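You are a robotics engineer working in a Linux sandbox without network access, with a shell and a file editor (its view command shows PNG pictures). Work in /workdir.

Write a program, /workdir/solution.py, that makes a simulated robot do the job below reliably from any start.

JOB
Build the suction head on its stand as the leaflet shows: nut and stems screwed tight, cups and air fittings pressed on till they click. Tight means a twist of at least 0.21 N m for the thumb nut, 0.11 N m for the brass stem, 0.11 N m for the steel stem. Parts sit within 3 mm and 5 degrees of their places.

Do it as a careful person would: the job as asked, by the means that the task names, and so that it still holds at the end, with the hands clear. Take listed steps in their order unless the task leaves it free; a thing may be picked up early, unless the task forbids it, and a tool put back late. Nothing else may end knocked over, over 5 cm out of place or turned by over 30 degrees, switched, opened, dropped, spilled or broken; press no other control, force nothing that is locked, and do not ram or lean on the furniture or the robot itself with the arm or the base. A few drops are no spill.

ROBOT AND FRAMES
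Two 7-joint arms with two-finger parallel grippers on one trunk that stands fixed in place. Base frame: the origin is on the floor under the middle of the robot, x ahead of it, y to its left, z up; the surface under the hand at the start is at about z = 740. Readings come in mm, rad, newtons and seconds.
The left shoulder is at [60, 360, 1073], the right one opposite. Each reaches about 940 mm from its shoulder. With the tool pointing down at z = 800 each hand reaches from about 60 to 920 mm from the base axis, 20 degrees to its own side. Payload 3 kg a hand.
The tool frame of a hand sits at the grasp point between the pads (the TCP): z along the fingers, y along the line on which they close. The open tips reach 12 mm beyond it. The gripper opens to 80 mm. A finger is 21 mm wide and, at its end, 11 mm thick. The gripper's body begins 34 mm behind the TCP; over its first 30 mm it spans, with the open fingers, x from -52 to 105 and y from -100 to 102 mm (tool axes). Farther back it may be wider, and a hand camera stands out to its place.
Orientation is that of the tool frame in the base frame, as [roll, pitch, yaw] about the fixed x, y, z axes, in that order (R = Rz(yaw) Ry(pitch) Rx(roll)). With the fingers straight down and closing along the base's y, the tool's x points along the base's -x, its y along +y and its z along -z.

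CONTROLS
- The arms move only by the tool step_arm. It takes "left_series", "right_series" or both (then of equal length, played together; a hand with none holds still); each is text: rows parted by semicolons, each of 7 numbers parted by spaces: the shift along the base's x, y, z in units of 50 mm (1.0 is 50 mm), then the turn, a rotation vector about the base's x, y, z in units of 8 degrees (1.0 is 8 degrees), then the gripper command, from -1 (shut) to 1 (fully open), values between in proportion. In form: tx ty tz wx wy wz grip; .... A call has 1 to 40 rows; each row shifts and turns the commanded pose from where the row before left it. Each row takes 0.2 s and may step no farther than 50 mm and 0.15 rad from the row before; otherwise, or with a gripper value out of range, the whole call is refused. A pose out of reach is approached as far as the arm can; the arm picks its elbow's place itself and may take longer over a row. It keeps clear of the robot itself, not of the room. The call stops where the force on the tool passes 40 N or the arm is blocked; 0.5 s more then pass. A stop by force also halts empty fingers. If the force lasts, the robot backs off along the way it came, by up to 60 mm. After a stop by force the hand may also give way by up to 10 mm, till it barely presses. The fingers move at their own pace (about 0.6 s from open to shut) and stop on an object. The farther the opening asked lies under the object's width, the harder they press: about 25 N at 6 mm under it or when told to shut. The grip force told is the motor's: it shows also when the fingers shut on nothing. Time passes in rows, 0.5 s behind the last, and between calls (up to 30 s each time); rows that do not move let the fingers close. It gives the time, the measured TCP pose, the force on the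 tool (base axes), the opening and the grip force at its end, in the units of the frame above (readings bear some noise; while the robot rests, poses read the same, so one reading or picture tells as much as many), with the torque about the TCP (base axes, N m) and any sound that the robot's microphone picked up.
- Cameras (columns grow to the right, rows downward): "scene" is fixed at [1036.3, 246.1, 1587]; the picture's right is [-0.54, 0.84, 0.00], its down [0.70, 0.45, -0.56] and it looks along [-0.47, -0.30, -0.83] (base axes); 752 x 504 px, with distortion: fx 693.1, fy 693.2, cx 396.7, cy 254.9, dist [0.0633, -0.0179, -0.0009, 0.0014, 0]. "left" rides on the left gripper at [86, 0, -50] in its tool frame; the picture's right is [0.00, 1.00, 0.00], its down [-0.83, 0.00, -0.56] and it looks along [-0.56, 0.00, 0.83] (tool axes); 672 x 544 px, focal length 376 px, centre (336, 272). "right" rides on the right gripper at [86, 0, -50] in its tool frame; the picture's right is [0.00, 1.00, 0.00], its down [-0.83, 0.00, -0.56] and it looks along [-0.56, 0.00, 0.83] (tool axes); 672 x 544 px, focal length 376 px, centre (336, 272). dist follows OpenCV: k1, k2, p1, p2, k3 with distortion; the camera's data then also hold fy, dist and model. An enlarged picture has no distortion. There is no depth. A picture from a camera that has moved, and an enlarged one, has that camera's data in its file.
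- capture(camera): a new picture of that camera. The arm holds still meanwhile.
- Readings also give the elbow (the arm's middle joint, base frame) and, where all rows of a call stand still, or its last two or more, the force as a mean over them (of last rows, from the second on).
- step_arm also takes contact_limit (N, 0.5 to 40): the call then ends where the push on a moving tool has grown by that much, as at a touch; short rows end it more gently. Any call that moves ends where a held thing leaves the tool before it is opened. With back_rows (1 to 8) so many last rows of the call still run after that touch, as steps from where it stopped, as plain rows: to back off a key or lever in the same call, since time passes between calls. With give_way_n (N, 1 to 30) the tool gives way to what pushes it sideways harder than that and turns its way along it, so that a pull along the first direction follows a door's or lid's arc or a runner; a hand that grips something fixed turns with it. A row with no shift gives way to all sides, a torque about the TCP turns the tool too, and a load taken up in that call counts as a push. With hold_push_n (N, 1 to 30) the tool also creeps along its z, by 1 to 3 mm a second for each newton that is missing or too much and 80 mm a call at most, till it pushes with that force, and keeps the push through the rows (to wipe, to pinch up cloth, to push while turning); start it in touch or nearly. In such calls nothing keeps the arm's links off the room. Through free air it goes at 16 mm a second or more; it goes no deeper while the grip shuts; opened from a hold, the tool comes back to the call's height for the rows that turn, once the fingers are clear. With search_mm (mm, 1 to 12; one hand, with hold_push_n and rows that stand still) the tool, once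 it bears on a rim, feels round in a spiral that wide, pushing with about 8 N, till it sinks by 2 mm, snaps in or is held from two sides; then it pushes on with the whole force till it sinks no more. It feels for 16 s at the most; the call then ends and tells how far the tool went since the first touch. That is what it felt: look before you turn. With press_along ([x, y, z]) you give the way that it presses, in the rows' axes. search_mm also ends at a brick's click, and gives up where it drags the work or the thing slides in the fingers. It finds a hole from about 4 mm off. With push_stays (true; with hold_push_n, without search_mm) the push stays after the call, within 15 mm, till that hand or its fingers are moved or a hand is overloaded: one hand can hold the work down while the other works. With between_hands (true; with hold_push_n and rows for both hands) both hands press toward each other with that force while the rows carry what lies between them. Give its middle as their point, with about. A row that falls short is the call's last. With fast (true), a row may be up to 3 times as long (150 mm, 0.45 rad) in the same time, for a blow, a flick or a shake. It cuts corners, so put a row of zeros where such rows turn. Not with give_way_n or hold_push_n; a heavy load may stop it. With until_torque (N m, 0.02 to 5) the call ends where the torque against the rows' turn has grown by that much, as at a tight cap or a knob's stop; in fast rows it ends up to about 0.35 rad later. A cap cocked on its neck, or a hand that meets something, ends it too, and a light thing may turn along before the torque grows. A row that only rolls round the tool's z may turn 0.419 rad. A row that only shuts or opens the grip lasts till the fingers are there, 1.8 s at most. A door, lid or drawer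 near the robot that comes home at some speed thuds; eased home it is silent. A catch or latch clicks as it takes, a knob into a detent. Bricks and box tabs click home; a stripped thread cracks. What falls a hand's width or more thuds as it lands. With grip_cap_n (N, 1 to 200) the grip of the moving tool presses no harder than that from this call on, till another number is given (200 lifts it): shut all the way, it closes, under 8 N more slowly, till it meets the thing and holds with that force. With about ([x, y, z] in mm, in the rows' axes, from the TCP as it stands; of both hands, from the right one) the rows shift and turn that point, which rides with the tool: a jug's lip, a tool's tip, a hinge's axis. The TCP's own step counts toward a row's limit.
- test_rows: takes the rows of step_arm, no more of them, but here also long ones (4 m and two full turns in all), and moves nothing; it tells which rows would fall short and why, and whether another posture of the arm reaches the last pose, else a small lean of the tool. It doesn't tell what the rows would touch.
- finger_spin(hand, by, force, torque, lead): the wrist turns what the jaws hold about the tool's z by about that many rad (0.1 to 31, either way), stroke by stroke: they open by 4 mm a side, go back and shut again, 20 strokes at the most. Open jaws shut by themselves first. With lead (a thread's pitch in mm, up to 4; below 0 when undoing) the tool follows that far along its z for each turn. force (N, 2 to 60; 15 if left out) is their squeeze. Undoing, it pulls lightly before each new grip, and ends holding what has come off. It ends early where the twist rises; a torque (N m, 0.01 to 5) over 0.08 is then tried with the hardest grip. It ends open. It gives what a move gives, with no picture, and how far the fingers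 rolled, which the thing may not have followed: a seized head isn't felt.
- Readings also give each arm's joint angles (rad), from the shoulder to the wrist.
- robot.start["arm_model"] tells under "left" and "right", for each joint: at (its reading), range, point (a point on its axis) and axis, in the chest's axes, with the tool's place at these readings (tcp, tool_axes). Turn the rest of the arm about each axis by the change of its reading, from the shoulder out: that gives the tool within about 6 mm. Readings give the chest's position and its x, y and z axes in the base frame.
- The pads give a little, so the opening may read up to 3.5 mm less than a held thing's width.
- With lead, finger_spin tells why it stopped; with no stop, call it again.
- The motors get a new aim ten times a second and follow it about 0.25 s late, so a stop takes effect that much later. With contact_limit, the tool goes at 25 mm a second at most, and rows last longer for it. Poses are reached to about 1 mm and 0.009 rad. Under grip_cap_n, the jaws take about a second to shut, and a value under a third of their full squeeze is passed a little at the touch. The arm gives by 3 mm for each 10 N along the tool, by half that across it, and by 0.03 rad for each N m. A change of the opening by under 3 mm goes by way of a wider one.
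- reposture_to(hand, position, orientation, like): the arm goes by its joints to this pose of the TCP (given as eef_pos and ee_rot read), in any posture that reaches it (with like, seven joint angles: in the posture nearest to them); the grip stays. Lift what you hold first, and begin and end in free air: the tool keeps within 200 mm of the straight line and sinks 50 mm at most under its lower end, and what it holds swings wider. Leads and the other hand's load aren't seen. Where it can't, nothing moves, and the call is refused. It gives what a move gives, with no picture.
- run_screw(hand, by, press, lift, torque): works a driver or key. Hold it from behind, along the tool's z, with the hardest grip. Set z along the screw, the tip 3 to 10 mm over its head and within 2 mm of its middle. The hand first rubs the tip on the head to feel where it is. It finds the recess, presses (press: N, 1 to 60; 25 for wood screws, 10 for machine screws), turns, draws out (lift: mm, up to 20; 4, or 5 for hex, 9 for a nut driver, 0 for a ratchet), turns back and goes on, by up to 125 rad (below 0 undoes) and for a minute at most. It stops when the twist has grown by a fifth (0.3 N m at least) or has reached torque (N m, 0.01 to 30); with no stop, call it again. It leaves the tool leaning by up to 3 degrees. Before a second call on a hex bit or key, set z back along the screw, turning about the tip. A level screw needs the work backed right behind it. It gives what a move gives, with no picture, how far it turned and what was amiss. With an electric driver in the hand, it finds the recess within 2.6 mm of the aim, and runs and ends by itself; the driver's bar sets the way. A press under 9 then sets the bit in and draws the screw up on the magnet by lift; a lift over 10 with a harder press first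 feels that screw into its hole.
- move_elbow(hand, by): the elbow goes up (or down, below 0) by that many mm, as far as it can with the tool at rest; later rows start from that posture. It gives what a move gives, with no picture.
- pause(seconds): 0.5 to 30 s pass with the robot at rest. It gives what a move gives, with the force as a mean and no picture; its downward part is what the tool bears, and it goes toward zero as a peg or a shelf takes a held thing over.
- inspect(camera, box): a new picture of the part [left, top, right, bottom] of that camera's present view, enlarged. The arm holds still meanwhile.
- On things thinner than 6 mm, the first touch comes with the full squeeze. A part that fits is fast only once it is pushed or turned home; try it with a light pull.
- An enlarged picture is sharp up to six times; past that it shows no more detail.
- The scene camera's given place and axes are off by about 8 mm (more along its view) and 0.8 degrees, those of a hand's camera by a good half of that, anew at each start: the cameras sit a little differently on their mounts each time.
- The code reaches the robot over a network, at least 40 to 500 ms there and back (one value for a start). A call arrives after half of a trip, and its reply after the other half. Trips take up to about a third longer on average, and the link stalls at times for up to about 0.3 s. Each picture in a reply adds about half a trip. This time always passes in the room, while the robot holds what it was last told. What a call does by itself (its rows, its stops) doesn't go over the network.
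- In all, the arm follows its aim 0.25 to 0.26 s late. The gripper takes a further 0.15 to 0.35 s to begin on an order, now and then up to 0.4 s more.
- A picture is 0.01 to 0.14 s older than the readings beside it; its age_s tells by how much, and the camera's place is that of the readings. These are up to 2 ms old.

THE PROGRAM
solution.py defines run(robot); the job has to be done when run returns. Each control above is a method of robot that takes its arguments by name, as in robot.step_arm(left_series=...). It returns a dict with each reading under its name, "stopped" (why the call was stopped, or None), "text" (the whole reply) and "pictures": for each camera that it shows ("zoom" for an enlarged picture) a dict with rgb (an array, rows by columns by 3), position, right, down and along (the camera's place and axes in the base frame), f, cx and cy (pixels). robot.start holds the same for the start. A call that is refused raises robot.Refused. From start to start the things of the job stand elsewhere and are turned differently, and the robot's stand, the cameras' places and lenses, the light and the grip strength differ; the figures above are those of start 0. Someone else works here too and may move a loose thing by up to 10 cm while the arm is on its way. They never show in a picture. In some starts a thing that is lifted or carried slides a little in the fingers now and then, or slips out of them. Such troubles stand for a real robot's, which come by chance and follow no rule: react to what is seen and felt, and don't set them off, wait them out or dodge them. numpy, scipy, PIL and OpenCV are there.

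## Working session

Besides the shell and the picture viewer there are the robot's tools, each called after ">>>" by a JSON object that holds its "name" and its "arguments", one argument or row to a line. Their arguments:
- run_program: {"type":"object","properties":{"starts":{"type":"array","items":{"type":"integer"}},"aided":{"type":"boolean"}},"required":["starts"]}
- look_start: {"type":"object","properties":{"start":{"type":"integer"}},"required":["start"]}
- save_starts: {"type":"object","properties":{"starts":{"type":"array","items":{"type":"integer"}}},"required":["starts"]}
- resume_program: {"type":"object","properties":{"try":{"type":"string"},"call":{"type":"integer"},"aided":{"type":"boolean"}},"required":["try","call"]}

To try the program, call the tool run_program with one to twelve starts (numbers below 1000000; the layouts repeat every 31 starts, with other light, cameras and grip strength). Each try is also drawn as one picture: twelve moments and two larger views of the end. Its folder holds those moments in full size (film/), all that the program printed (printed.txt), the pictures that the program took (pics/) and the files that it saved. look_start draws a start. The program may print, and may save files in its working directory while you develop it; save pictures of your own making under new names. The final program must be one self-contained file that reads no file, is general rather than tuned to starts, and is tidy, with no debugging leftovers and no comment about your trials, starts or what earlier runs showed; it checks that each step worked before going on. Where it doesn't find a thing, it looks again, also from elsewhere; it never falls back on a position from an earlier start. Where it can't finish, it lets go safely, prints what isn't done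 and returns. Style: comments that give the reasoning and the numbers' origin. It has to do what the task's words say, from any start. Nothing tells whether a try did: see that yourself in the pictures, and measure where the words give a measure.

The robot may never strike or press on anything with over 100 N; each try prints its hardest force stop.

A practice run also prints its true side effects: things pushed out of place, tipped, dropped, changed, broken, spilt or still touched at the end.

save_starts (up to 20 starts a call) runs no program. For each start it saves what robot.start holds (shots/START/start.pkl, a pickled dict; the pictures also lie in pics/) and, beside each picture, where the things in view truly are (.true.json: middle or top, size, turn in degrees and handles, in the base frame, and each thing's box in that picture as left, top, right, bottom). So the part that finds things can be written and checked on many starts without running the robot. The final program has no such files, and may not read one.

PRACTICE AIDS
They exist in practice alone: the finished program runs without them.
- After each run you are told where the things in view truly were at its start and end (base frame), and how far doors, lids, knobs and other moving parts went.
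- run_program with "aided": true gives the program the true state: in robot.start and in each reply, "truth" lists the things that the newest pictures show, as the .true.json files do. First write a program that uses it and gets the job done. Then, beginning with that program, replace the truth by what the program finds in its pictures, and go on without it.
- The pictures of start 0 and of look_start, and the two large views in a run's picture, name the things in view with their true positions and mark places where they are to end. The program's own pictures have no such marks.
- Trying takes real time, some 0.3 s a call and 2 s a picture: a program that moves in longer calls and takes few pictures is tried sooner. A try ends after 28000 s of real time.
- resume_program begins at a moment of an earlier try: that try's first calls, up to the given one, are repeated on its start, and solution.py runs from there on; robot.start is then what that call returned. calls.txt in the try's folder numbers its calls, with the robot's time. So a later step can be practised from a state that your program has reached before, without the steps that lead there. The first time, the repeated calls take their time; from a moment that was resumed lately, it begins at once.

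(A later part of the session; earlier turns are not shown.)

```bash
cd /workdir; cat src/30_vision.py src/35_search.py src/36_fixtures.py
```

```text
# ---------------------------------------------------------------------------
# Vision: models are laid over the pictures and moved till their edges meet those seen.
# ---------------------------------------------------------------------------

class Camera:
    """What is learnt about one camera: how it really sits on its mount, and its colour cast."""

    def __init__(self):
        self.error, self.cast, self.known = Pose(), None, False
        self.shift, self.shifts = np.zeros(3), []

    def compare(self, told, expected):
        """The place told with a picture lies up to 1 mm, always the same way, from where the tool's reading puts it."""
        if not self.known:
            self.shifts.append(expected - told)
            self.shift = np.mean(self.shifts, axis=0)

    def balance(self, views):
        """Takes the colour cast from the mat. False if too little of that shows."""
        colours = [colour for colour in (mat_colour(view.rgb) for view in views) if colour is not None]
        if colours:
            self.cast = np.median(colours, axis=0)
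        return bool(colours)


class View:
    """One picture and the place it was taken from."""

    def __init__(self, picture, camera, screens=()):
        u, _, v = np.linalg.svd(np.column_stack([picture[key] for key in ("right", "down", "along")]))
        self.told = Pose(picture["position"], u @ v)
        self.camera, self.screens = camera, list(screens)
        self.f = float(picture["f"])
        self.centre = np.array([picture["cx"], picture["cy"]], float) - 0.5
        self.rgb = cv2.GaussianBlur(picture["rgb"].astype(np.float32), (0, 0), 0.8)
        self.size = np.array(self.rgb.shape[1::-1])
        self.sketches = {}

    @property
    def pose(self):
        return self.told.shifted(self.camera.shift) @ self.camera.error

    @property
    def tool(self):
        return self.told.shifted(self.camera.shift) @ LENS.inverse()

    def pixels(self, points):
        local = self.pose.into(points)
        return local[..., :2] / np.maximum(local[..., 2:], 1e-3) * self.f + self.centre

    def holds(self, pixels, margin=2):
        return ((pixels >= margin) & (pixels <= self.size - 1 - margin)).all(-1)

    def scale(self, point):
        """Pixels to the mm at a point."""
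        return self.f / max(self.pose.into(point)[2], 1.0)

    def outline(self, thing, others=(), screened=True):
        """The thing's edge points that this view should show, their pixels, and the edges' normals there."""
        eye = self.pose.p
        points, tangents = thing.shape.edges(thing.pose.into(eye))
        points, tangents = thing.pose.out(points), tangents @ thing.pose.R.T
        pixels = self.pixels(points)
        keep = self.holds(pixels)
        keep[keep] = in_sight(points[keep], eye, [thing, *others, *self.screens * screened])
        return points[keep], pixels[keep], self.normals(points[keep], tangents[keep])

    def normals(self, points, tangents):
        return unit(self.pixels(points + 0.2 * tangents) - self.pixels(points))[:, ::-1] * [1, -1]


def mosaic(tiles):
    """One picture from two rows of two. The exposure differs between pictures, so it is matched at the seams."""
    def below(upper, lower):
        return np.concatenate([upper, lower * np.median((upper[-1] + 1) / (lower[0] + 1))])

    rows = [below(*(tile["rgb"].swapaxes(0, 1).astype(np.float32) for tile in row)).swapaxes(0, 1) for row in tiles]
    return dict(tiles[0][0], rgb=np.ascontiguousarray(below(*rows)))


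def sample(image, pixels):
    """An image's values at a 2-d array of pixel positions."""
    return cv2.remap(image, pixels.astype(np.float32), None, cv2.INTER_LINEAR, borderMode=cv2.BORDER_REPLICATE)


def edge_offsets(view, pixels, normals, reach):
    """How far along each normal (pixels) the nearest clear edge lies, and how clear it is (0 to 1)."""
    steps = np.arange(-np.ceil(reach) - 2, np.ceil(reach) + 2.1)
    lines = pixels[:, None] + normals[:, None] * steps[:, None]
    along = (normals[:, ::-1] * [1, -1])[:, None]
    profile = sum(sample(view.rgb, lines + along * side) for side in (-2, -1, 0, 1, 2)) / 5
    slope = np.linalg.norm(profile[:, 2:] - profile[:, :-2], axis=2)
    # Contrast counts against the brightness round it, so that black on dark grey is an edge too.
    contrast = slope / (profile[:, 1:-1].mean(2) + 30)
    clear = contrast / (contrast + 0.1)
    peaks = (slope[:, 1:-1] >= slope[:, :-2]) & (slope[:, 1:-1] >= slope[:, 2:])
    best = (peaks * clear[:, 1:-1] * np.exp(-0.7 * (steps[2:-2] / reach) ** 2)).argmax(1) + 1
    rows = np.arange(len(best))
    a, b, c = slope[rows, best - 1], slope[rows, best], slope[rows, best + 1]
    fraction = np.clip(0.5 * (a - c) / np.minimum(a - 2 * b + c, -1e-6), -0.5, 0.5)
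    return steps[1:-1][best] + fraction, np.where(peaks[rows, best - 1] & (b > 3), clear[rows, best], 0)


def fit(thing, views, freedom, reaches=(2.0, 1.2, 0.8, 0.5, 0.4), others=(), cameras=(), axes=np.eye(3)):
    """Moves a thing (and corrects the cameras named) till its edges lie on the pictures' edges.

    freedom: how far the thing may plausibly be off, as mm along and rad about the axes.
    reaches: how far (mm) an edge is looked for, round by round.
    Returns the share of its edges that were found in the pictures."""
    first, count, share = thing.pose, 6 + 6 * len(cameras), 0.0
    pivot = thing.shape.middle
    # A hand camera's mount is off by about 5 mm and 0.5 degrees (task sheet).
    stiffness = np.diag(1 / np.maximum(np.r_[freedom, ([6.0] * 3 + [0.012] * 3) * len(cameras)], 1e-4) ** 2)
    stiffness[:6, :6] = np.kron(np.eye(2), axes) @ stiffness[:6, :6] @ np.kron(np.eye(2), axes).T
    for reach in reaches:
        rows, gaps, weights, widths, total = [], [], [], [], 0
        for view in views:
            points, pixels, normals = view.outline(thing, others)
            if len(points) < 6:
                continue
            scale, pose = view.scale(thing.middle), view.pose
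            width = max(reach * scale, 2.0)
            offsets, clear = edge_offsets(view, pixels, normals, width)
            local = pose.into(points)
            slope = np.c_[normals, -(normals * local[:, :2]).sum(1) / local[:, 2]] * (view.f / local[:, 2:])
            outer = slope @ pose.R.T
            row = np.zeros((len(points), count))
            row[:, :6] = np.c_[outer, np.cross(points - thing.middle, outer)]
            if view.camera in cameras:
                k = 6 + 6 * cameras.index(view.camera)
                row[:, k:k + 6] = np.c_[-slope, np.cross(slope, local)]
            # Neighbouring edge points err together, so each counts as good to 0.4 mm plus a pixel only.
            rows.append(row)
            gaps.append(offsets)
            weights.append(clear / (0.4 * scale + 1) ** 2)
            widths.append(np.full(len(points), width))
            total += len(points)
        if not rows:
            return 0.0
        rows, gaps, weights, widths = map(np.concatenate, (rows, gaps, weights, widths))
        drift = np.concatenate([thing.middle - first.out(pivot), turn_of(thing.pose.R @ first.R.T)]
                               + [np.r_[camera.error.p, turn_of(camera.error.R)] for camera in cameras])
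        step = np.zeros(count)
        for tightness in (1.0, 1.5, 2.0, 2.5):
            trust = weights / (1 + (tightness * (gaps - rows @ step) / widths) ** 2) ** 2
            step = np.linalg.solve((rows.T * trust) @ rows + stiffness,
                                   (rows.T * trust) @ gaps - stiffness @ drift)
        thing.pose = thing.pose.turned(step[3:6], thing.middle).shifted(step[:3])
        for k, camera in enumerate(cameras, 1):
            camera.error = camera.error @ Pose(step[6 * k:6 * k + 3], turn(step[6 * k + 3:6 * k + 6]))
        share = float(((weights > 0) & (np.abs(gaps - rows @ step) < 0.75 * widths)).sum() / total)
    return share


def ramp(value, zero, one):
    return np.clip((value - zero) / (one - zero), 0, 1)


def mat_colour(rgb):
    """The mat's colour in a picture, or None if little of it shows. It is the one large green area."""
    a, b = np.log((rgb[..., 0] + 4) / (rgb[..., 1] + 4)), np.log((rgb[..., 2] + 4) / (rgb[..., 1] + 4))
    green = (a + b < -0.27) & (a < -0.05) & (b < 0.08) & (a > -0.55) & (rgb[..., 1] > 40)
    return np.median(rgb[green], axis=0) if green.mean() > 0.05 else None


class Sketch:
    """A picture made smaller and turned into evidence, from 0 to 1, for edges and for colours."""

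    WAYS = 8

    def __init__(self, view, shrink):
        self.shrink = shrink
        rgb = cv2.resize(view.rgb, None, fx=1 / shrink, fy=1 / shrink, interpolation=cv2.INTER_AREA)
        self.size = np.array(rgb.shape[1::-1])
        light = cv2.blur(rgb.mean(2), (3, 3))[..., None] + 30
        dx, dy = (cv2.Sobel(rgb, cv2.CV_32F, *order) / (4 * light) for order in ((1, 0), (0, 1)))
        slopes = np.array([np.linalg.norm(dx * np.cos(a) + dy * np.sin(a), axis=2)
                           for a in np.arange(self.WAYS) * np.pi / self.WAYS], np.float32)
        slopes /= slopes + 0.12
        # An edge that crosses the model's edge speaks against it.
        self.edges = (slopes - 0.6 * np.roll(slopes, self.WAYS // 2, 0)).astype(np.float16)
        self.busy = slopes.max(0)
        # Beside white, the mat has 0.78 of the red and 0.915 of the blue: that undoes the colour cast.
        plain = (rgb / view.camera.cast * [0.78, 1, 0.915] + 0.05).astype(np.float32)
        a, b = np.log(plain[..., 0] / plain[..., 1]), np.log(plain[..., 2] / plain[..., 1])
        light, yellowness = plain.mean(2), -b / np.maximum(a, 0.05)
        neutral = ramp(a, -0.19, -0.1) * ramp(a, 0.3, 0.18) * ramp(np.abs(b), 0.35, 0.22)
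        self.colours = {
            "mat": ramp(a, -0.1, -0.17) * ramp(b, 0.1, 0.02) * ramp(b, -0.35, -0.25),
            "blue": ramp(b - a, 0.4, 0.65) * ramp(b, 0.05, 0.2),
            "red": ramp(a, 0.2, 0.45) * ramp(yellowness, 0.4, 0.2),
            "orange": ramp(a, 0.15, 0.3) * ramp(yellowness, 0.12, 0.3) * ramp(yellowness, 2.2, 1.5),
            "brass": ramp(b, -0.25, -0.45) * ramp(yellowness, 1.4, 2.2),
            "black": np.maximum(neutral * ramp(light, 0.85, 0.5), ramp(light, 0.36, 0.24) * ramp(a, 0.4, 0.2)),
            "slate": neutral * ramp(light, 1.3, 1.0) * ramp(light, 0.25, 0.4),
            "steel": neutral * ramp(light, 0.1, 0.3),
            "grey": neutral * ramp(light, 0.65, 0.9),
            "pale": neutral * ramp(light, 0.8, 1.1)}
        self.colours = {name: (255 * evidence).astype(np.uint8) for name, evidence in self.colours.items()}
        self.open = np.ones(rgb.shape[:2], np.uint8)
        for screen in view.screens:
            hull = cv2.convexHull((view.pixels(screen.cloud) / shrink).astype(np.int32))
            cv2.fillConvexPoly(self.open, hull, 0)

    def colour(self, name):
        return self.colours[name] / np.float32(255)

    def cells(self, pixels, moves=0):
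        """Row and column of full-size pixels."""
        cells = ((pixels.astype(np.float32) + 0.5 + moves) / self.shrink).astype(np.int32)
        return np.clip(cells[..., 1], 0, self.size[1] - 1), np.clip(cells[..., 0], 0, self.size[0] - 1)


def sketch(view, point, step):
    """The view's sketch in which a pixel is about two thirds of a search step (mm) at the point."""
    grade = max(0, round(2 * np.log2(view.scale(point) * step / 1.5)))
    if grade not in view.sketches:
        view.sketches[grade] = Sketch(view, 2 ** (grade / 2))
    return view.sketches[grade]


def likeness(thing, shifts, views, step, others=(), past_fingers=False):
    """How much the views look like the thing, shifted by each of the shifts: 0 to about 0.8.
    Views in which a finger covers the place are left out, unless it is looked for between the fingers."""
    total, count = np.zeros(len(shifts)), np.zeros(len(shifts))
    for view in views:
        spots, eye = view.pixels(thing.middle + shifts), view.pose.p
        seen = view.holds(spots, min(8, thing.shape.radius) * view.scale(thing.middle))
        drawn = sketch(view, thing.middle, step)
        if not past_fingers:
            seen &= drawn.open[drawn.cells(spots)] > 0
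        if not seen.any():
            continue
        moves = (spots[seen] - view.pixels(thing.middle))[:, None].astype(np.float32)
        points, tangents, faces, colours = thing.shape.look(thing.pose.into(eye))
        points, tangents, faces = thing.pose.out(points), tangents @ thing.pose.R.T, thing.pose.out(faces)
        covers = [*others, *view.screens * past_fingers]
        edge, face = (in_sight(some, eye, covers) & view.holds(view.pixels(some)) for some in (points, faces))
        face &= colours != "any"
        if edge.sum() < 10:
            continue
        normals = view.normals(points[edge], tangents[edge])
        ways = np.round(np.arctan2(normals[:, 1], normals[:, 0]) * Sketch.WAYS / np.pi).astype(int) % Sketch.WAYS
        edges = drawn.edges[(ways, *drawn.cells(view.pixels(points[edge]), moves))].mean(1, dtype=np.float32)
        paint = sum(drawn.colours[colour][drawn.cells(view.pixels(faces[face & (colours == colour)]), moves)].sum(1)
                    for colour in set(colours[face])) / max(255 * face.sum(), 1)
        # Edges alone are everywhere, so they count in full only where the colour is right too.
        weight = min(1, 0.1 + 1.5 * edge.mean())
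        total[seen] += weight * (np.maximum(edges, 0) * (0.3 + 0.7 * paint) + 0.2 * paint)
        count[seen] += weight
    return total / (count + 0.2)


def square(reach, step):
    """Level shifts on a grid."""
    line = np.arange(-round(reach / step), round(reach / step) + 1) * step
    return np.array([(x, y, 0.0) for x in line for y in line])


def best_match(shape, poses, shifts, views, step, others=(), past_fingers=False):
    """The best of all poses with all shifts, as (likeness, pose)."""
    best = (-1.0, None)
    for pose in poses:
        scores = likeness(Thing(shape, pose), shifts, views, step, others, past_fingers)
        if scores.max() > best[0]:
            best = (float(scores.max()), pose.shifted(shifts[scores.argmax()]))
    return best


class Chart:
    """The bench from above, on a grid that covers all that the hands can reach."""

    CELL = 2.0
    X, Y = np.arange(200, 1060, CELL), np.arange(-620, 620, CELL)
    GRID = np.stack(np.meshgrid(X, Y, [0.0], indexing="ij"), -1)[:, :, 0]

    @classmethod
    def layers(cls, views, colour, height):
        """For each view, the evidence for a colour at that height; masked where the view doesn't show the place."""
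        layers = []
        for view in views:
            drawn = sketch(view, view.pose.out([0, 0, view.pose.p[2] - height]), 2.5)
            lens = np.array([[view.f, 0, view.centre[0]], [0, view.f, view.centre[1]], [0, 0, drawn.shrink]])
            corner = view.pose.into([cls.X[0], cls.Y[0], height])
            mapping = lens @ np.column_stack([view.pose.R[1] * cls.CELL, view.pose.R[0] * cls.CELL, corner])
            shown, evidence = (cv2.warpPerspective(image, mapping, (len(cls.Y), len(cls.X)),
                                                   flags=cv2.INTER_LINEAR | cv2.WARP_INVERSE_MAP)
                               for image in (drawn.open, drawn.colour(colour)))
            layers.append(np.ma.masked_array(evidence, shown == 0))
        return np.ma.array(layers)

    @classmethod
    def colour(cls, views, colour, height):
        """What lies at that height shows in every view; a thing at another height in some only."""
        layers = cls.layers(views, colour, height)
        return (layers.mean(0) + layers.min(0)).filled(0) / 2

    @classmethod
    def peaks(cls, chart, size, least, most):
        """The middles of patches of about that size that stand out from their surroundings, best first."""
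        smooth = np.subtract(*(share * cv2.GaussianBlur(chart.astype(np.float32), (0, 0), spread * size / cls.CELL)
                               for share, spread in ((1, 0.3), (0.7, 0.8))))
        tops = np.argwhere((smooth >= ndimage.maximum_filter(smooth, max(3, round(size / cls.CELL)))) & (smooth > least))
        tops = tops[np.argsort(-smooth[tuple(tops.T)])]
        spots = []
        for top in tops:
            if len(spots) < most and all(length(cls.GRID[tuple(top)] - spot) > size / 2 for spot in spots):
                spots.append(cls.GRID[tuple(top)])
        return spots

    @classmethod
    def cells(cls, points):
        cells = np.round((points[..., :2] - [cls.X[0], cls.Y[0]]) / cls.CELL).astype(int)
        return np.clip(cells[..., 0], 0, len(cls.X) - 1), np.clip(cells[..., 1], 0, len(cls.Y) - 1)


def mat_outline(views, table):
    """Chart of the distance (mm) inside the mat's edge; below 0 outside it. The mat is convex."""
    mat = ndimage.binary_opening(Chart.layers(views, "mat", table).max(0).filled(0) > 0.6, iterations=3)
    labels, _ = ndimage.label(mat)
    cells = np.argwhere(np.bincount(labels[mat]).argmax() == labels)
    inside = cv2.fillConvexPoly(np.zeros(mat.shape, np.uint8), cv2.convexHull(cells[:, ::-1].astype(np.int32)), 1)
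    return (ndimage.distance_transform_edt(inside) - ndimage.distance_transform_edt(1 - inside)) * Chart.CELL


def best_yaw(chart, spot, points, yaws):
    """The yaw at which a shape's points, set at the spot, cover most of what the chart shows."""
    return max(yaws, key=lambda yaw: chart[Chart.cells(upright(spot, yaw).out(points))].mean())


def find_stand(views, table):
    """The stand is known by its orange seat, 64 mm across; the dark plate gives its yaw."""
    plate, best = Chart.colour(views, "slate", table + 10), (0.15, None)
    for spot in Chart.peaks(Chart.colour(views, "orange", table + SEAT_TOP), 60, 0.1, 3):
        yaw = best_yaw(plate, spot, STAND.points[STAND.colours == "slate"], np.radians(np.arange(0, 360, 3)))
        poses = [upright(spot + UP * table, yaw + more) for more in np.radians([-4, 0, 4])]
        best = max(best, best_match(STAND, poses, square(20, 4), views, 5), key=lambda match: match[0])
    return Thing(STAND, best[1]) if best[1] else None


def find_leaflet(views, stand):
    """The pose, facing the stand, at which the board is pale just inside its edge and not just outside."""
    def frame(border):
        corners = [(-210 - border, -border, 0), (210 + border, -border, 0),
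                   (210 + border, 297 + border, 0), (-210 - border, 297 + border, 0)]
        points = np.concatenate([segment(a, b, 36)[0] for a, b in zip(corners, corners[1:] + corners[:1])])
        return LEAFLET.solids[0].pose.out(points)

    points = np.concatenate([frame(-14), frame(-70), frame(14)])
    signs = np.r_[np.ones(len(points) - len(frame(14))), -np.ones(len(frame(14)))]
    spots = Chart.GRID[::10, ::10].reshape(-1, 3) + UP * stand.pose.p[2]
    papers = []
    for view in views:
        drawn = sketch(view, stand.middle, 8)
        paper = cv2.blur(drawn.colour("pale"), (3, 3)) * (0.4 + 2 * cv2.blur(drawn.busy, (15, 15)))
        papers.append((view, drawn, (paper - 0.4 * drawn.colour("mat") - 0.3) * drawn.open))
    best = (0.0, None)
    for yaw in np.radians(np.arange(0, 360, 6)):
        facing = spots[unit(stand.middle - spots) @ level(yaw - np.pi / 2) > 0.6]
        scores = np.zeros(len(facing))
        for view, drawn, paper in papers:
            pixels = view.pixels(facing[:, None] + upright([0, 0, 0], yaw).out(points))
            scores += (paper[drawn.cells(pixels)] * view.holds(pixels)) @ signs
        if len(scores) and scores.max() > best[0]:
            best = (scores.max(), upright(facing[scores.argmax()], yaw))
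    return Thing(LEAFLET, best[1]) if best[1] else None
```

```bash
cd /workdir; cat src/37_finder.py src/40_arm.py src/50_space.py
```

```text
def heights_of(things, table):
    """Chart of the height above the table of what a part could lie on; pins and the like are left out."""
    chart = np.zeros(Chart.GRID.shape[:2], np.float32)
    for thing in things:
        cloud, cells = thing.cloud, Chart.cells(thing.cloud)
        np.maximum.at(chart, cells, cloud[:, 2] - table)
    return ndimage.grey_opening(ndimage.grey_closing(chart, 5), 5)


def footprint(things, margin=0):
    """Chart of what the things cover, seen from above, with a margin round them."""
    chart = np.zeros(Chart.GRID.shape[:2], np.uint8)
    for thing in things:
        hull = cv2.convexHull(np.column_stack(Chart.cells(thing.cloud)[::-1]).astype(np.int32))
        cv2.fillConvexPoly(chart, hull, 1)
        cv2.polylines(chart, [hull], True, 1, 1 + round(2 * margin / Chart.CELL))
    return chart > 0


class Finder:
    """Looks for parts in a set of views, within a region of the chart, among the things known already."""

    def __init__(self, views, known, table, region):
        self.views, self.table = views, table
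        self.known = [thing for thing in known if thing.shape is not LEAFLET]
        self.floor = heights_of(self.known, table)
        self.bare = ndimage.maximum_filter(self.floor, 3) < 2
        self.region = region
        self.clear = ndimage.binary_erosion(region, iterations=8) & (ndimage.maximum_filter(self.floor, 7) < 2)

    def chart(self, colour, height):
        """A colour's evidence at a height above the mat, or above the plate, arm or tray (10 to 16 mm up)."""
        low, high = (Chart.colour(self.views, colour, self.table + height + more) for more in (0, 12))
        return np.where(self.floor < 5, low, high) * self.region * (self.floor < 19)

    def spots(self, part, lying):
        """Likely places: patches of its colour on the bare mat and on the fixtures, and whatever isn't mat."""
        colour, height, size = part.cue
        patch = self.chart(colour, 8 if lying else height)
        # Other things on the bench have such colours too, but mostly in larger patches.
        patch -= 0.7 * ndimage.grey_opening(patch, round(1.8 * size / Chart.CELL))
        odd = 1 - Chart.layers(self.views, "mat", self.table + 8).max(0).filled(1)
        spots = []
        for chart, most in ((patch * self.bare, 6), (odd * self.clear, 4), (patch * ~self.bare, 4)):
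            spots += [spot for spot in Chart.peaks(chart, size, 0.03, most) if all(length(spot - s) > 8 for s in spots)]
        return [spot + UP * self.table for spot in spots]

    def fixtures(self, height=2):
        """Spots all over what stands so high or higher, where a part may not stand out by its colour."""
        near = (ndimage.maximum_filter(self.floor, 9) > height) & self.region
        return Chart.GRID[::12, ::12][near[::12, ::12]] + UP * self.table

    def arm_poses(self, spot):
        """The tool arm is long: first its pale patch is matched on the chart."""
        chart = self.chart("pale", 10) * self.bare
        outline = ARM.solids[0].lines[0][::4] - ARM.middle
        points = np.concatenate([outline * [0.95, 0.75, 0], outline * [1.06, 1.35, 0]])
        signs, middles, best = np.repeat([1, -0.7], len(outline)), spot + square(80, 5), (-np.inf, None)
        for yaw in np.radians(np.arange(0, 360, 5)):
            near = middles[np.abs((middles - spot) @ level(yaw + np.pi / 2)) < 12]
            scores = chart[Chart.cells(near[:, None] + points @ turn(UP * yaw).T)] @ signs
            if scores.max() > best[0]:
                best = (scores.max(), upright(near[scores.argmax()], yaw))
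        return [best[1] @ upright([0, 0, 0], more) @ Pose(-ARM.middle * [1, 1, 0]) for more in (-0.04, 0, 0.04)]

    def match(self, part, poses, spot, reach, highest=19):
        """The best of the poses round a spot, on any of the surfaces there up to the highest."""
        under = np.unique(np.round(self.floor[Chart.cells(spot + square(reach, 6))] / 8) * 8)
        shifts = np.concatenate([square(reach, 3) + UP * z for z in {0, 8 * (highest > 19), *under[under < highest]}])
        score, pose = best_match(part.shape, poses, shifts, self.views, 3.5)
        if score < 0.2:
            return 0.0, None
        thing, leaning = Thing(part.shape, pose), 0.15 * (pose.tilt > 0.1)
        near = [other for other in self.known if other.gap(thing.cloud) < 25]
        fit(thing, self.views, [3, 3, 2, leaning, leaning, 0.2], (3, 2, 1.2), near)
        if not self.possible(thing, near):
            return 0.0, None
        # What looked like the part there before and then wasn't has to look more like it each time.
        doubt = 0.8 ** sum(length(place - thing.middle) < 12 for place in part.misses)
        return doubt * float(likeness(thing, np.zeros((1, 3)), self.views, 2, near)[0]), thing.pose

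    def possible(self, thing, near):
        """It neither floats (a washer's height is allowed for, as that may be unseen yet) nor is sunk in anything."""
        cloud = thing.cloud
        gaps = np.min([cloud[:, 2] - self.table] + [other.distance(cloud) for other in near], axis=0)
        twin = any(length(other.middle - thing.middle) < 9 for other in near)
        return -4.2 < gaps.min() < 10 and np.mean(gaps < -3) < 0.05 and not twin and self.region[Chart.cells(thing.middle)]

    def trials(self, part):
        """From the usual to the rare: the likeness that makes a trial needless, poses, a spot and how far round it."""
        for spot in self.spots(part, False):
            yield part.sure, self.arm_poses(spot) if part.shape is ARM else part.poses(spot, [0]), spot, 12
        lying = self.spots(part, True) if len(part.topples) else []
        for spot in lying:
            yield part.sure, part.poses(spot, part.topples), spot, 18
        for spot in self.fixtures() if part.shape is not ARM else []:
            yield 0.85 * part.sure, part.poses(spot, [0]), spot, 12
        # Propped on an edge, a part may have any tilt.
        for spot in lying:
            yield 0.85 * part.sure, part.poses(spot, np.radians([35, 110, 145])), spot, 12
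        # One that fell may also lie on top of the head, or beneath its arm.
        for spot in self.fixtures(19) if part.last_place is not None and part.shape is not ARM else []:
            yield 0.85 * part.sure, part.poses(spot, [0, *part.topples]), spot, 12, 85

    def search(self, part):
        """The likeliest pose, as (likeness, pose)."""
        best = (0.0, None)
        for enough, *trial in self.trials(part):
            if best[0] > enough:
                break
            best = max(best, self.match(part, *trial), key=lambda match: match[0])
        return best


# ---------------------------------------------------------------------------
# An arm: what it can reach, and its controls in terms of poses.
# ---------------------------------------------------------------------------

POINTING_DOWN = np.diag([-1.0, 1.0, -1.0])


def tool_axes(yaw, lean=(0, 0, 0)):
    """Fingers down and turned by yaw (at 0 the camera is on the robot's side), then leant by a rotation vector."""
    return turn(lean) @ turn(UP * yaw) @ POINTING_DOWN


def pitched(yaw, pitch=0.0):
    """Fingers down, turned by yaw and tipped about the closing line; above 0 the camera's side rises."""
    return tool_axes(yaw) @ turn([0, pitch, 0])


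def staring(point, distance, axes):
    """The tool's pose at which its camera has a point in the middle of the picture, so far away."""
    return Pose(point - axes @ LENS.out([0, 0, distance]), axes)


def yaw_and_lean(axes):
    lean = swing(-UP, axes[:, 2])
    return bearing((lean.T @ axes @ POINTING_DOWN)[:, 0]), turn_of(lean)


def line(start, end, step, long_way=False):
    """Poses from start to end, one for each row; a row may turn 0.15 rad (task sheet)."""
    (yaw, lean), (end_yaw, end_lean) = yaw_and_lean(start.R), yaw_and_lean(end.R)
    spin = wrap(end_yaw - yaw)
    spin -= 2 * np.pi * np.sign(spin) * long_way
    count = max(1, int(np.ceil(max(length(end.p - start.p) / step, np.hypot(spin, length(end_lean - lean)) / 0.135))))
    return [Pose(start.p + (end.p - start.p) * share, tool_axes(yaw + spin * share, lean + (end_lean - lean) * share))
            for share in np.arange(1, count + 1) / count]


class Joints:
    """The arm's model from robot.start, to tell beforehand whether and how it reaches a pose."""

    # Straighter than this the elbow gains next to no reach, and the arm falls short.
    # A pose is only chosen with some bend to spare, as the elbow may drift on the way there.
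    LEAST_BEND, SPARE_BEND = 0.6, 0.12

    def __init__(self, start, name):
        model = start["arm_model"][name]
        chest = Pose(start["chest position"], np.transpose(start["chest axes"]))
        self.at = np.array(model["at"])
        self.points, self.axes = chest.out(model["point"]), unit(np.array(model["axis"]) @ chest.R.T)
        self.tool = chest @ Pose(model["tcp"], Rotation.from_matrix(np.transpose(model["tool_axes"])).as_matrix())
        self.low, self.high = np.array(model["range"]).T + [[0.08], [-0.08]]
        self.low[3] = self.LEAST_BEND
        self.shoulder = self.points[0]

    def forward(self, angles):
        """The tool's pose, and a point and the axis of each joint."""
        R, p, points, axes = np.eye(3), np.zeros(3), [], []
        for point, axis, angle in zip(self.points, self.axes, angles - self.at):
            points.append(R @ point + p)
            axes.append(R @ axis)
            R = R @ turn(axis * angle)
            p = points[-1] - R @ point
        return Pose(p, R) @ self.tool, np.array(points), np.array(axes)

    def solve(self, pose, angles=None):
        """Joint angles for a pose, with the elbow up, or None.
        From given angles it does as the robot does in one row: the least change, so the elbow drifts."""
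        upright_elbow = angles is None
        low = self.low + self.SPARE_BEND * np.eye(7)[3] * upright_elbow
        if upright_elbow:
            angles = self.at.copy()
            swivel = bearing(pose.p - self.shoulder) - bearing(self.tool.p - self.shoulder)
            angles[0] += swivel * self.axes[0, 2]
            middle = (self.low[6] + self.high[6]) / 2
            spin = yaw_and_lean(pose.R)[0] - yaw_and_lean(self.tool.R)[0] - swivel
            angles[6] = middle + wrap(angles[6] + spin * self.axes[6, 2] - middle)
        for _ in range(25):
            tool, points, axes = self.forward(angles)
            error = np.r_[pose.p - tool.p, 300 * cv2.Rodrigues(pose.R @ tool.R.T)[0].ravel()]
            if length(error) < 1.0:
                return angles
            slopes = np.r_[np.cross(axes, tool.p - points).T, 300 * axes.T]
            inverse = slopes.T @ np.linalg.inv(slopes @ slopes.T + 100 * np.eye(6))
            lift = -0.1 * angles[2] * np.eye(7)[2] * upright_elbow
            step = inverse @ (error - slopes @ lift) + lift
            angles = np.clip(angles + step * min(1, 0.5 / np.abs(step).max()), low, self.high)
        return None

    def body(self, angles):
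        """Balls (centres and radii) that cover the arm from the elbow on, and then the hand."""
        tool, points, axes = self.forward(angles)
        wrist, back, across = points[4], axes[4] * np.sign(axes[4] @ (points[3] - points[4])), axes[5]
        arm = [(wrist + back * along, 66) for along in (0, 80, 160, 240, 320, 384)]
        arm += [(wrist + back * along + across * side, 58) for along in (0, 80) for side in (-65, 65)]
        arm += [(points[3] + axes[3] * side, 66) for side in (-60, 60)] + [(points[2], 66)]
        arm += [(tool.out([0, 0, z]), 52) for z in (-200, -250)]
        hand = [(tool.out(centre), 60) for centre in ([0, -65, -85], [0, 65, -85], [0, 0, -20], [65, 0, -75], [0, 0, -140])]
        return np.array([ball[0] for ball in arm + hand]), np.array([ball[1] for ball in arm + hand]), len(arm)

    def may_reach(self, pose):
        """A quick first test: the wrist's distance from the shoulder (719 mm with the arm straight)."""
        flange = pose.out([0, 0, -207]) - self.shoulder
        along = flange @ pose.axis
        return np.hypot(along, length(flange - along * pose.axis) - 88) < 715


class Arm:
    def __init__(self, robot, name):
        self.robot, self.name = robot, name
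        self.joints, self.camera = Joints(robot.start, name), Camera()
        self.side = np.sign(self.joints.shoulder[1])
        self.order = 80.0  # the opening asked for
        # The part in the hand, where and by which plan it was taken, and its pose in the tool frame: then, and now.
        self.load = self.origin = self.plan = self.taken = self.hold = None
        self.hover = None  # while the hand is among things: the place in free air that it came from
        self.read(robot.start)

    def read(self, reply):
        self.pose = Pose(reply[self.name + "_eef_pos"],
                         Rotation.from_euler("xyz", reply[self.name + "_ee_rot"]).as_matrix())
        self.width = reply[self.name + "_gripper_width"]
        self.angles = np.array(reply[self.name + "_joint angles"])
        self.force = np.array(reply.get(self.name + "_mean force", reply[self.name + "_contact_force"]))
        self.moment = np.array(reply[self.name + "_moment"])
        self.stopped, self.text = reply["stopped"], reply["text"]
        if self.load:
            self.load.pose = self.pose @ self.hold

    def ask(self, control, **arguments):
        try:
            reply = getattr(self.robot, control)(**arguments)
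        except self.robot.Refused as refusal:
            raise Setback(f"{control} was refused: {refusal}") from refusal
        if self.load and re.search(r"heard:.*(snap|click)", reply["text"]):
            self.load.clicked = True
        return reply

    def call(self, control, **arguments):
        self.read(self.ask(control, **arguments))
        if self.load and ("left the tool" in (self.stopped or "") or self.width < 3):
            part = self.load
            self.read(self.ask("pause", seconds=1.0))
            if self.width < 3:
                self.load = None
                part.forget()
                self.grip(10)
            raise Setback(f"the {part.name} has slipped")
        return not self.stopped

    def follow(self, poses, **options):
        """Steps through the poses, counted from where the tool is. False if it was stopped on the way."""
        rows = [[*((b.p - a.p) / 50), *(np.degrees(turn_of(b.R @ a.R.T)) / 8), self.order / 40 - 1]
                for a, b in zip([self.pose] + poses, poses)]
        for first in range(0, len(rows), 40):
            series = "; ".join(" ".join(f"{value:.5f}" for value in row) for row in rows[first:first + 40])
            if not self.call("step_arm", **{self.name + "_series": series}, **options):
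                return False
        return True

    def move(self, pose, step=30, **options):
        return self.follow(line(self.pose, pose, step), **options)

    def rest(self, rows=2, **options):
        return self.follow([self.pose] * rows, **options)

    def settle(self, pose, within=0.5, tries=3):
        """The joints stick by up to a millimetre, so the last bit across goes by the readings."""
        for _ in range(tries):
            if length((pose.p - self.pose.p)[:2]) < within:
                break
            self.follow([Pose([*pose.p[:2], self.pose.p[2]], self.pose.R)] * 2)

    def grip(self, width, most=200):
        """The squeeze is capped at so many N; 200 lifts the cap (task sheet)."""
        self.order = float(np.clip(width, 0, 80))
        self.rest(1, grip_cap_n=most)

    def view(self, point=None, size=None):
        """A picture: all of it, or enlarged to so many mm round a point."""
        if point is None:
            return self.as_view(self.ask("capture", camera=self.name)["pictures"][self.name])
        whole = self.robot.start["pictures"][self.name]
        frame = np.array(whole["rgb"].shape[1::-1])
        local = (self.pose @ LENS @ self.camera.error).into(point)
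        # Past six times an enlarged picture shows no more (task sheet).
        half = frame / 2 * np.clip(size * whole["f"] / local[2] / frame[1], 1 / 6, 0.98)
        centre = np.clip(local[:2] / local[2] * whole["f"] + [whole["cx"], whole["cy"]], half, frame - half)
        return self.as_view(self.enlarged(np.r_[centre - half, centre + half]))

    def enlarged(self, corners):
        return self.ask("inspect", camera=self.name, box=[int(v) for v in corners])["pictures"]["zoom"]

    def panorama(self):
        """The whole view with twice the detail, put together from its four quarters."""
        height, width = np.array(self.robot.start["pictures"][self.name]["rgb"].shape[:2]) // 2
        return self.as_view(mosaic([[self.enlarged([x, y, x + width, y + height]) for x in (0, width)] for y in (0, height)]))

    def as_view(self, picture):
        self.camera.compare(picture["position"], (self.pose @ LENS).p)
        return View(picture, self.camera, fingers(self.pose, self.width))


# ---------------------------------------------------------------------------
# Free space: how near a pose comes to things, and ways from one pose to another.
# ---------------------------------------------------------------------------

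class Space:
    """What one arm has to keep clear of, as it is known now."""

    FAR = 30.0  # gaps are told up to this width
    TRAVEL_GAP = 20.0  # over half a row's step, so that nothing is passed through between two rows

    def __init__(self, bench, arm, things=None, around=None):
        """The other arm counts as at home: it is sent there before this one moves."""
        self.arm, self.table, self.leaflet, self.stand = arm, bench.table, bench.leaflet, bench.stand
        self.cloud = np.concatenate([thing.cloud for thing in things or bench.things()])
        self.tops = np.concatenate([thing.cloud[::3] for thing in things or bench.things() if thing is not bench.leaflet])
        if around is not None:
            self.cloud = self.cloud[np.linalg.norm(self.cloud[:, :2] - around[:2], axis=1) < 230]
        other = bench.other(arm)
        self.balls, self.radii, _ = other.joints.body(other.joints.solve(bench.home(other)))

    def hand_gap(self, tool, width, most=FAR):
        hand = Hand(width)
        return min(hand.lowest(tool) - self.table, hand.gap(tool, self.cloud, most))

    def thing_gap(self, thing):
        return min(self.FAR, thing.gap(self.cloud), thing.cloud[:, 2].min() - self.table)

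    def arm_gap(self, angles):
        centres, radii, count = self.arm.joints.body(angles)
        apart = np.linalg.norm(centres[:, None] - self.balls, axis=2) - radii[:, None] - self.radii
        wall = WALL - self.stand.pose.into(centres)[:, 1] - radii
        gaps = [apart.min(), wall.min()]
        for centre, radius, leaflet in zip(centres[:count], radii, self.leaflet.distance(centres[:count])):
            gaps += [leaflet - radius, centre[2] - radius - self.table]
            if centre[2] - radius < self.table + 170:  # the finished head is 143 mm high
                gaps.append(np.linalg.norm(self.tops - centre, axis=1).min() - radius)
        return min(gaps)

    def reaches(self, tool):
        """Whether the arm gets there without touching the wall, the things on the bench or the other arm."""
        if not self.arm.joints.may_reach(tool):
            return False
        angles = self.arm.joints.solve(tool)
        return angles is not None and self.arm_gap(angles) > 8

    def gap(self, tool):
        """For the hand as it is now, with its load."""
        gap = self.hand_gap(tool, max(self.arm.width, self.arm.order))
        return min(gap, self.thing_gap(Thing(self.arm.load.shape, tool @ self.arm.hold))) if self.arm.load else gap

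    def allows(self, poses):
        """Near its two ends a way may be as close to things as the ends are."""
        ends = [(end.p, self.gap(end)) for end in (self.arm.pose, poses[-1])]
        angles = self.arm.angles
        arm_gap = min(5, self.arm_gap(angles) - 1)
        for pose in poses:
            angles = self.arm.joints.solve(pose, angles)
            need = min([self.TRAVEL_GAP] + [gap - 1 + 0.1 * length(pose.p - p) for p, gap in ends])
            if angles is None or self.arm_gap(angles) < arm_gap or self.gap(pose) < need:
                return False
        return True

    def lowest(self, tool):
        """Height of the lowest point of the hand and its load above the table."""
        load = [(tool @ self.arm.hold).out(self.arm.load.shape.cloud)[:, 2].min()] if self.arm.load else []
        return min([Hand(self.arm.width).lowest(tool)] + load) - self.table

    def route(self, goal, step=36):
        """Up, across and down. The lowest way is taken, as a load may slip, but none under 85 mm:
        that clears any loose part, also one that isn't where it was seen."""
        start = self.arm.pose
        for height in (0, 85, 130, 175, 230, 300, 360):
            if height == 0 and length(goal.p[:2] - start.p[:2]) > 30:
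                continue
            a, b = (end.raised(max(0.0, height - self.lowest(end))) for end in (start, goal))
            # The last choice is by a place in front of the shoulder, where the wrist is free to turn.
            detour = Pose([520, 130 * self.arm.side, max(a.p[2], b.p[2])], tool_axes(-0.6 * self.arm.side))
            for corners, long_way in (([a, b], False), ([a, b], True), ([a, detour, b], False)):
                legs = zip([start] + corners, corners + [goal])
                poses = [pose for c, d in legs if c is not d and (length(c.p - d.p) > 0.1 or c.R.tolist() != d.R.tolist())
                         for pose in line(c, d, step, long_way and c is a and d is b)]
                if not poses or self.allows(poses):
                    return poses
        return None
```

```bash
cd /workdir; cat src/55_bench.py
```

```text
# ---------------------------------------------------------------------------
# The bench as it is known, and the looking that keeps it known.
# ---------------------------------------------------------------------------

NO_SHIFT = np.zeros((1, 3))


class Bench:
    # Places and yaws from which a hand's camera, 20 degrees off the vertical, takes in the whole bench.
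    # The fingertips then are 360 mm up, a hand's width over the leaflet.
    LOOKOUTS = [([400, -60, 460], 0.0), ([600, 230, 450], -1.57), ([800, -20, 450], -3.13)]

    def __init__(self, robot):
        self.arms = [Arm(robot, "left"), Arm(robot, "right")]
        self.working = self.arms[0]
        self.table = 740.0  # "about", by the task sheet; measured along with the stand
        self.stand = self.tray = self.leaflet = self.mat = None
        self.bare = np.zeros(Chart.GRID.shape[:2], bool)  # where the mat holds nothing but known things
        self.parts = parts_of_the_job()
        self.swing = 0.0  # pins and dowels have play, so the head can swing about its stud by a degree or two
        self.blocked = []  # tool poses on the way down to which the hand met something

    # What is where.

    def other(self, arm):
        return self.arms[arm is self.arms[0]]

    def loose(self):
        return [part for part in self.parts if part.pose and not part.done and all(part is not arm.load for arm in self.arms)]

    def next_part(self):
        return next((part for part in self.parts if not part.done), None)

    def fixed(self):
        return [self.stand, self.tray, self.leaflet] + [part for part in self.parts if part.done]

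    def things(self):
        return self.fixed() + self.loose()

    def near(self, thing, within=60):
        return [other for other in self.things() if other is not thing and other.gap(thing.cloud[::5]) < within]

    def seat(self, part):
        return self.stand.pose @ upright([0, 0, 0], self.swing) @ part.seat

    def swung(self, swing):
        self.swing = swing
        for part in self.parts:
            if part.done:
                part.pose = self.seat(part)

    def workplace(self):
        """The mat in front of the leaflet, as far as a tipped hand reaches; parts may overhang its edge."""
        shoulders = np.min([np.linalg.norm((Chart.GRID - arm.joints.shoulder)[..., :2], axis=2) for arm in self.arms], axis=0)
        return (self.mat > -12) & (self.leaflet.pose.into(Chart.GRID)[..., 1] < 10) & (shoulders < 940)

    def has_failed(self, tool):
        return any(length(tool.p - bad.p) < 12 and abs(tool.R[:, 1] @ bad.R[:, 1]) > 0.9 and tool.axis @ bad.axis > 0.98
                   for bad in self.blocked)

    def toll(self, arm):
        """What it costs a plan to change arms, and to bring in one whose camera isn't checked yet."""
        return 0.4 * (arm is not self.working) + 0.8 * (not arm.camera.known)

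    def places(self, part, tilt=0.0):
        """Free places on the mat for a part, as (cost, pose), cheapest first. Good ones are near,
        well away from other things and from the mat's edge, and in easy reach of a hand that points down."""
        def clearance(blocked):
            return ndimage.distance_transform_edt(~blocked) * Chart.CELL

        free = clearance(footprint([thing for thing in self.things() if thing is not part]) | ~(self.bare & self.workplace()))
        prices = 0.04 * np.maximum(0, 35 - free) + 0.03 * np.maximum(0, 55 - clearance(footprint([self.stand]))) \
            + 0.04 * np.maximum(0, 50 - self.mat) + 99 * (free < 10)
        spots = Chart.GRID[::8, ::8][free[::8, ::8] > 14] + UP * self.table
        away = np.linalg.norm((spots - part.middle)[:, :2], axis=1)
        reach = np.min([self.toll(arm) + 0.02 * np.maximum(0, np.linalg.norm((spots - arm.joints.shoulder)[:, :2], axis=1) - 700)
                        for arm in self.arms], axis=0)
        places = []
        for yaw in np.arange(0, 6.2, np.pi / 4) if tilt else np.arange(0, part.period, np.pi / 4) if part.period else [0.0]:
            outline = part.resting(np.zeros(3), yaw, tilt).out(part.shape.cloud[::9])
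            costs = prices[Chart.cells(spots[:, None] + outline)].max(1) + reach + 0.003 * away + 0.5 * (away < 25)
            for _ in range(3 if tilt or part.period else 8):
                if len(costs) and costs.min() < 99:
                    spot = spots[costs.argmin()]
                    places.append((costs.min(), part.resting(spot, yaw, tilt)))
                    costs[np.linalg.norm(spots - spot, axis=1) < 45] = 99
        return sorted(places, key=lambda place: place[0])

    # Getting about.

    def home(self, arm):
        """High in front of the shoulder, out of the other arm's way. Any nearer, and the elbow would swing outward."""
        return Pose([540, 360 * arm.side, self.table + 500], tool_axes(0))

    def go(self, arm, goal):
        """Brings a hand to a pose by a free way, with the other one at home."""
        self.go_home(self.other(arm))
        self.working = arm
        self.travel(arm, goal)

    def send(self, arm, goal, opening):
        """Brings an empty hand to its work; if that is its first, by way of checking its camera."""
        if not arm.camera.known:
            self.calibrate(arm, [])
        arm.order = opening
        self.go(arm, goal)

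    def go_home(self, arm):
        if length(arm.pose.p - self.home(arm).p) > 30:
            self.travel(arm, self.home(arm))

    def travel(self, arm, goal):
        poses = Space(self, arm).route(goal)
        if poses is None or (abs(arm.angles[2]) > 0.6 and arm.angles[1] > 0.3):
            # The elbow has drifted to one side; on top, it leaves the arm the most room.
            arm.call("move_elbow", hand=arm.name, by=100)
            note("elbow", arm.angles, poses is None, arm.stopped)
            poses = Space(self, arm).route(goal)
        if poses is None and abs(arm.angles[2]) > 0.2:
            self.unwind(arm)
            poses = Space(self, arm).route(goal)
        if poses is None:
            raise NoWay(f"there is no free way for the {arm.name} hand")
        if not arm.follow(poses + [goal]):
            raise Setback(f"the {arm.name} hand was stopped on its way: {arm.stopped}")
        if length(arm.pose.p - goal.p) > 8:
            raise Setback(f"the {arm.name} hand fell short")

    def unwind(self, arm):
        """On long ways the joints drift. High in front of the shoulder there is room to take up the usual posture again."""
        pose = Pose([540, 150 * arm.side, self.table + 400], tool_axes(-0.6 * arm.side))
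        poses = Space(self, arm).route(pose)
        if poses is not None and arm.follow(poses + [pose]):
            arm.call("reposture_to", hand=arm.name, position=pose.p.tolist(), like=arm.joints.solve(pose).tolist(),
                     orientation=Rotation.from_matrix(pose.R).as_euler("xyz").tolist())
            note("unwound", arm.angles, arm.pose.p, arm.stopped)

    # Looking.

    def lookouts(self, aside=0.0):
        return [staring(np.array(place) + [0, aside, self.table], 0, pitched(yaw, 0.25)) for place, yaw in self.LOOKOUTS]

    def first_look(self):
        """Finds the stand and the leaflet. Till then the hands stay above anything that a bench may hold."""
        left, right = self.arms
        for arm in self.arms:
            arm.move(arm.pose.raised(max(0.0, self.table + 390 - arm.pose.p[2])), 40)
        right.move(self.home(right), 45)
        for aside in (0, 100, -40):
            views = []
            for pose in self.lookouts(aside)[::-1 if aside > 0 else 1]:
                left.follow(line(left.pose, pose, 45) + [pose] * 2)
                views.append(left.panorama())
            if left.camera.balance(views) and self.find_fixtures(views):
                return views
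        raise Setback("the stand and the leaflet are nowhere to be seen")

    def find_fixtures(self, views):
        camera, stand = views[0].camera, find_stand(views, self.table)
        camera.error = Pose()
        share = stand and fit(stand, views, [15, 15, 4, 0, 0, 0.1], (10, 7, 5, 3, 2, 1.5, 1), cameras=[camera])
        note("stand", share)
        leaflet = find_leaflet(views, stand) if stand and share > 0.45 else None
        if leaflet is None:
            return False
        share = fit(leaflet, views, [15, 15, 0, 0, 0, 0.1], (16, 12, 8, 5, 3, 2))
        note("leaflet", share, leaflet.pose.p, leaflet.pose.yaw)
        self.stand, self.leaflet, self.tray = stand, leaflet, Thing(TRAY, stand.pose @ TRAY_ON_BENCH)
        self.table = stand.pose.p[2]
        self.mat = mat_outline(views, self.table)
        return True

    def viewpoint(self, arm, point, distance, yaw, pitch, space):
        """A free pose from which the camera looks at a point, as near to the wish as can be; None if there is none."""
        for more, turned, tipped in sorted(itertools.product((0, 40, 90), np.arange(-3, 3.1, 0.3), (0, 0.3, -0.3, 0.6)),
                                           key=lambda c: c[0] / 80 + abs(c[1]) + 1.5 * abs(c[2])):
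            pose = staring(point, distance + more, pitched(yaw + turned, pitch + tipped))
            if arm.joints.may_reach(pose) and space.lowest(pose) > 85 and space.hand_gap(pose, 80) > 20 \
                    and space.reaches(pose) and in_sight(point[None], (pose @ LENS).p, [self.leaflet])[0]:
                return pose
        return None

    def go_if_free(self, arm, pose):
        """One place to look from is as good as the next, so those without a way to them are left out."""
        arm.order = 80.0
        try:
            self.go(arm, pose)
        except NoWay:
            return False
        return True

    def calibrate(self, arm, views):
        """The camera's mount is off by some mm. Seen from all round, the stand stays put only if that is allowed for."""
        seat, space = self.stand.pose.out([0, 0, SEAT_TOP]), Space(self, arm)
        ahead = bearing(seat - arm.joints.shoulder)
        first = arm is self.arms[0]
        for yaw, pitch in ((-3.0, 0.0), (-2.0, 0.7), (-1.0, 0.0), (0.2, 0.0), (1.4, 0.5)):
            pose = self.viewpoint(arm, seat, 170, ahead + yaw * arm.side, pitch, space)
            if pose and self.go_if_free(arm, pose):
                views = views + [arm.view(seat, 110)]
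                if not first and len(views) < 4:
                    views.append(arm.view())
        if len(views) < 5 or not (first or arm.camera.balance(views[1:4:2])):
            raise Setback(f"the {arm.name} camera doesn't get to see the stand")
        freedom = [5, 5, 4, 0, 0, 0.02] if first else [0.5, 0.5, 0.3, 0, 0, 0.002]
        share = fit(self.stand, views, freedom, (2, 1.5, 1, 0.7, 0.5, 0.4) if first else (10, 7, 5, 3, 2, 1, 0.7, 0.5, 0.4),
                    others=self.near(self.stand), cameras=[arm.camera])
        note("calibrated", arm.name, share, self.stand.pose.p, self.stand.pose.yaw, arm.camera.shift, arm.camera.error.p)
        arm.camera.known = True
        self.table = self.stand.pose.p[2]
        self.tray.pose = self.stand.pose @ TRAY_ON_BENCH

    def views_of(self, spot, distance, size):
        """Pictures of a place, so many mm across, from up to three sides; by the other arm if this one can't get there."""
        views = []
        for arm in sorted(self.arms, key=self.toll):
            ahead, space = bearing(spot - arm.joints.shoulder), Space(self, arm)
            for yaw in (-2.7, -1.0, 0.7)[::-1 if arm.angles[6] > -0.8 else 1]:
                pose = self.viewpoint(arm, spot, distance, ahead + yaw * arm.side, 0.15, space)
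                if pose and not arm.camera.known:
                    self.calibrate(arm, [])
                if pose and self.go_if_free(arm, pose):
                    views.append(arm.view(spot, size))
            if views:
                break
        return views

    def stand_on_support(self, part):
        """A part that stands has its foot at the height of what is under it, which is known better than pictures tell."""
        if part.pose.tilt < 0.01:
            plumb = part.pose.out(part.shape.middle * [1, 1, 0]) + UP * np.arange(5, -5, -0.1)[:, None]
            solid = np.min([plumb[:, 2] - self.table] + [thing.distance(plumb) for thing in self.near(part, 10)], axis=0) < 0.05
            if solid.any() and not solid[0]:
                part.pose = part.pose.raised(plumb[solid.argmax(), 2] - part.pose.p[2])

    def survey(self, views, region):
        """Forgets the parts in the region that are no longer where they were, and looks for all that are missing:
        the plain ones first, so that they are ruled out for the rest."""
        for part in self.loose():
            if region[Chart.cells(part.middle)] \
                    and best_match(part.shape, [part.pose], square(3, 1.5), views, 2, self.near(part))[0] < 0.65 * part.sure:
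                note("gone", part.name)
                part.forget()
        for part in (self.parts[k] for k in (2, 0, 1, 4, 5, 8, 7, 9, 10, 6, 3)):
            if part.pose is None:
                score, pose = Finder(views, self.things(), self.table, region).search(part)
                note("search", part.name, score, pose and pose.p, pose and pose.tilt)
                if score > 0.8 * part.sure:
                    part.pose = pose
                    self.stand_on_support(part)
        seen = Chart.layers(views, "mat", self.table).max(0)
        bare = ndimage.binary_closing((seen.filled(0) > 0.5) | footprint(self.things(), 8), iterations=3)
        self.bare = np.where(region & ~np.ma.getmaskarray(seen), bare, self.bare)

    def look_round(self, spot):
        """Someone may move a thing by 100 mm (task sheet); one that fell seldom gets farther."""
        spot = np.array([*spot[:2], self.table + 15])
        views = self.views_of(spot, 280, 320)
        if views:
            self.survey(views, self.workplace() & (np.linalg.norm((Chart.GRID - spot)[..., :2], axis=2) < 135))

    def look_all_over(self):
        arm = self.arms[0]
        self.survey([arm.panorama() for pose in self.lookouts() if self.go_if_free(arm, pose)], self.workplace())

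    def find_at_seat(self, part, views):
        """Looks for a part on or in its seat, anywhere from home to just about to enter."""
        seat, others = self.seat(part), [other for other in self.fixed() if other is not part]
        poses = [seat @ upright([0, 0, 0], yaw) for yaw in (np.arange(0, np.pi, 0.2) if part.period == np.pi else [0.0])]
        shifts = np.concatenate([square(3, 1.5) + UP * height for height in np.arange(0, part.entry + 2, 1.5)])
        thing = Thing(part.shape, best_match(part.shape, poses, shifts, views, 2, others)[1])
        share = fit(thing, views, [1.5, 1.5, 2, 0, 0, 0.05 * bool(part.period)], others=others)
        score = likeness(thing, NO_SHIFT, views, 1, others)[0]
        note("at seat?", part.name, thing.pose.p - seat.p, wrap(thing.pose.yaw - seat.yaw), share, score)
        return thing.pose if score > 0.7 * part.sure and share > 0.55 else None

    def at_seat(self, part):
        off = part.pose.p - self.seat(part).p
        return part.pose.tilt < 0.01 and length(off[:2]) < 5 and -3 < off[2] < part.entry + 3

    def seek(self, part):
        """Looks where it was last, then all over, then at one piece of the bench after the other from nearer by."""
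        seated = Thing(part.shape, self.seat(part))
        if part.last_place is not None and length((part.last_place - seated.middle)[:2]) < 25:
            part.pose = self.find_at_seat(part, self.views_of(seated.middle, 190, 2.2 * part.shape.radius + 40))
        if part.last_place is not None and part.pose is None:
            self.look_round(part.last_place)
        if part.pose is None:
            self.look_all_over()
        for spot in Chart.GRID[20::85, 20::85][ndimage.binary_dilation(self.workplace(), iterations=20)[20::85, 20::85]]:
            if part.pose is None:
                self.look_round(spot)
        if part.pose is None:
            raise Lost(f"the {part.name} is nowhere to be seen")

    def examine(self, part):
        """How a part lies that doesn't stand has to be measured from close by and from several sides."""
        views = self.views_of(part.middle, 170 + part.shape.radius, 2.2 * part.shape.radius + 40)
        others, before = self.near(part), part.pose
        part.pose = best_match(part.shape, [part.pose], square(6, 1.5), views, 2, others)[1]
        share = fit(part, views, [3, 3, 3, 0.2, 0.2, 0.2], (3, 2, 1.5, 1, 0.7, 0.5, 0.4), others)
        score = likeness(part, NO_SHIFT, views, 1, others)[0]
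        note("examined", part.name, part.pose.p - before.p, before.tilt, part.pose.tilt, share, score)
        part.examined = True
        if score < 0.7 * part.sure:
            part.miss()
```

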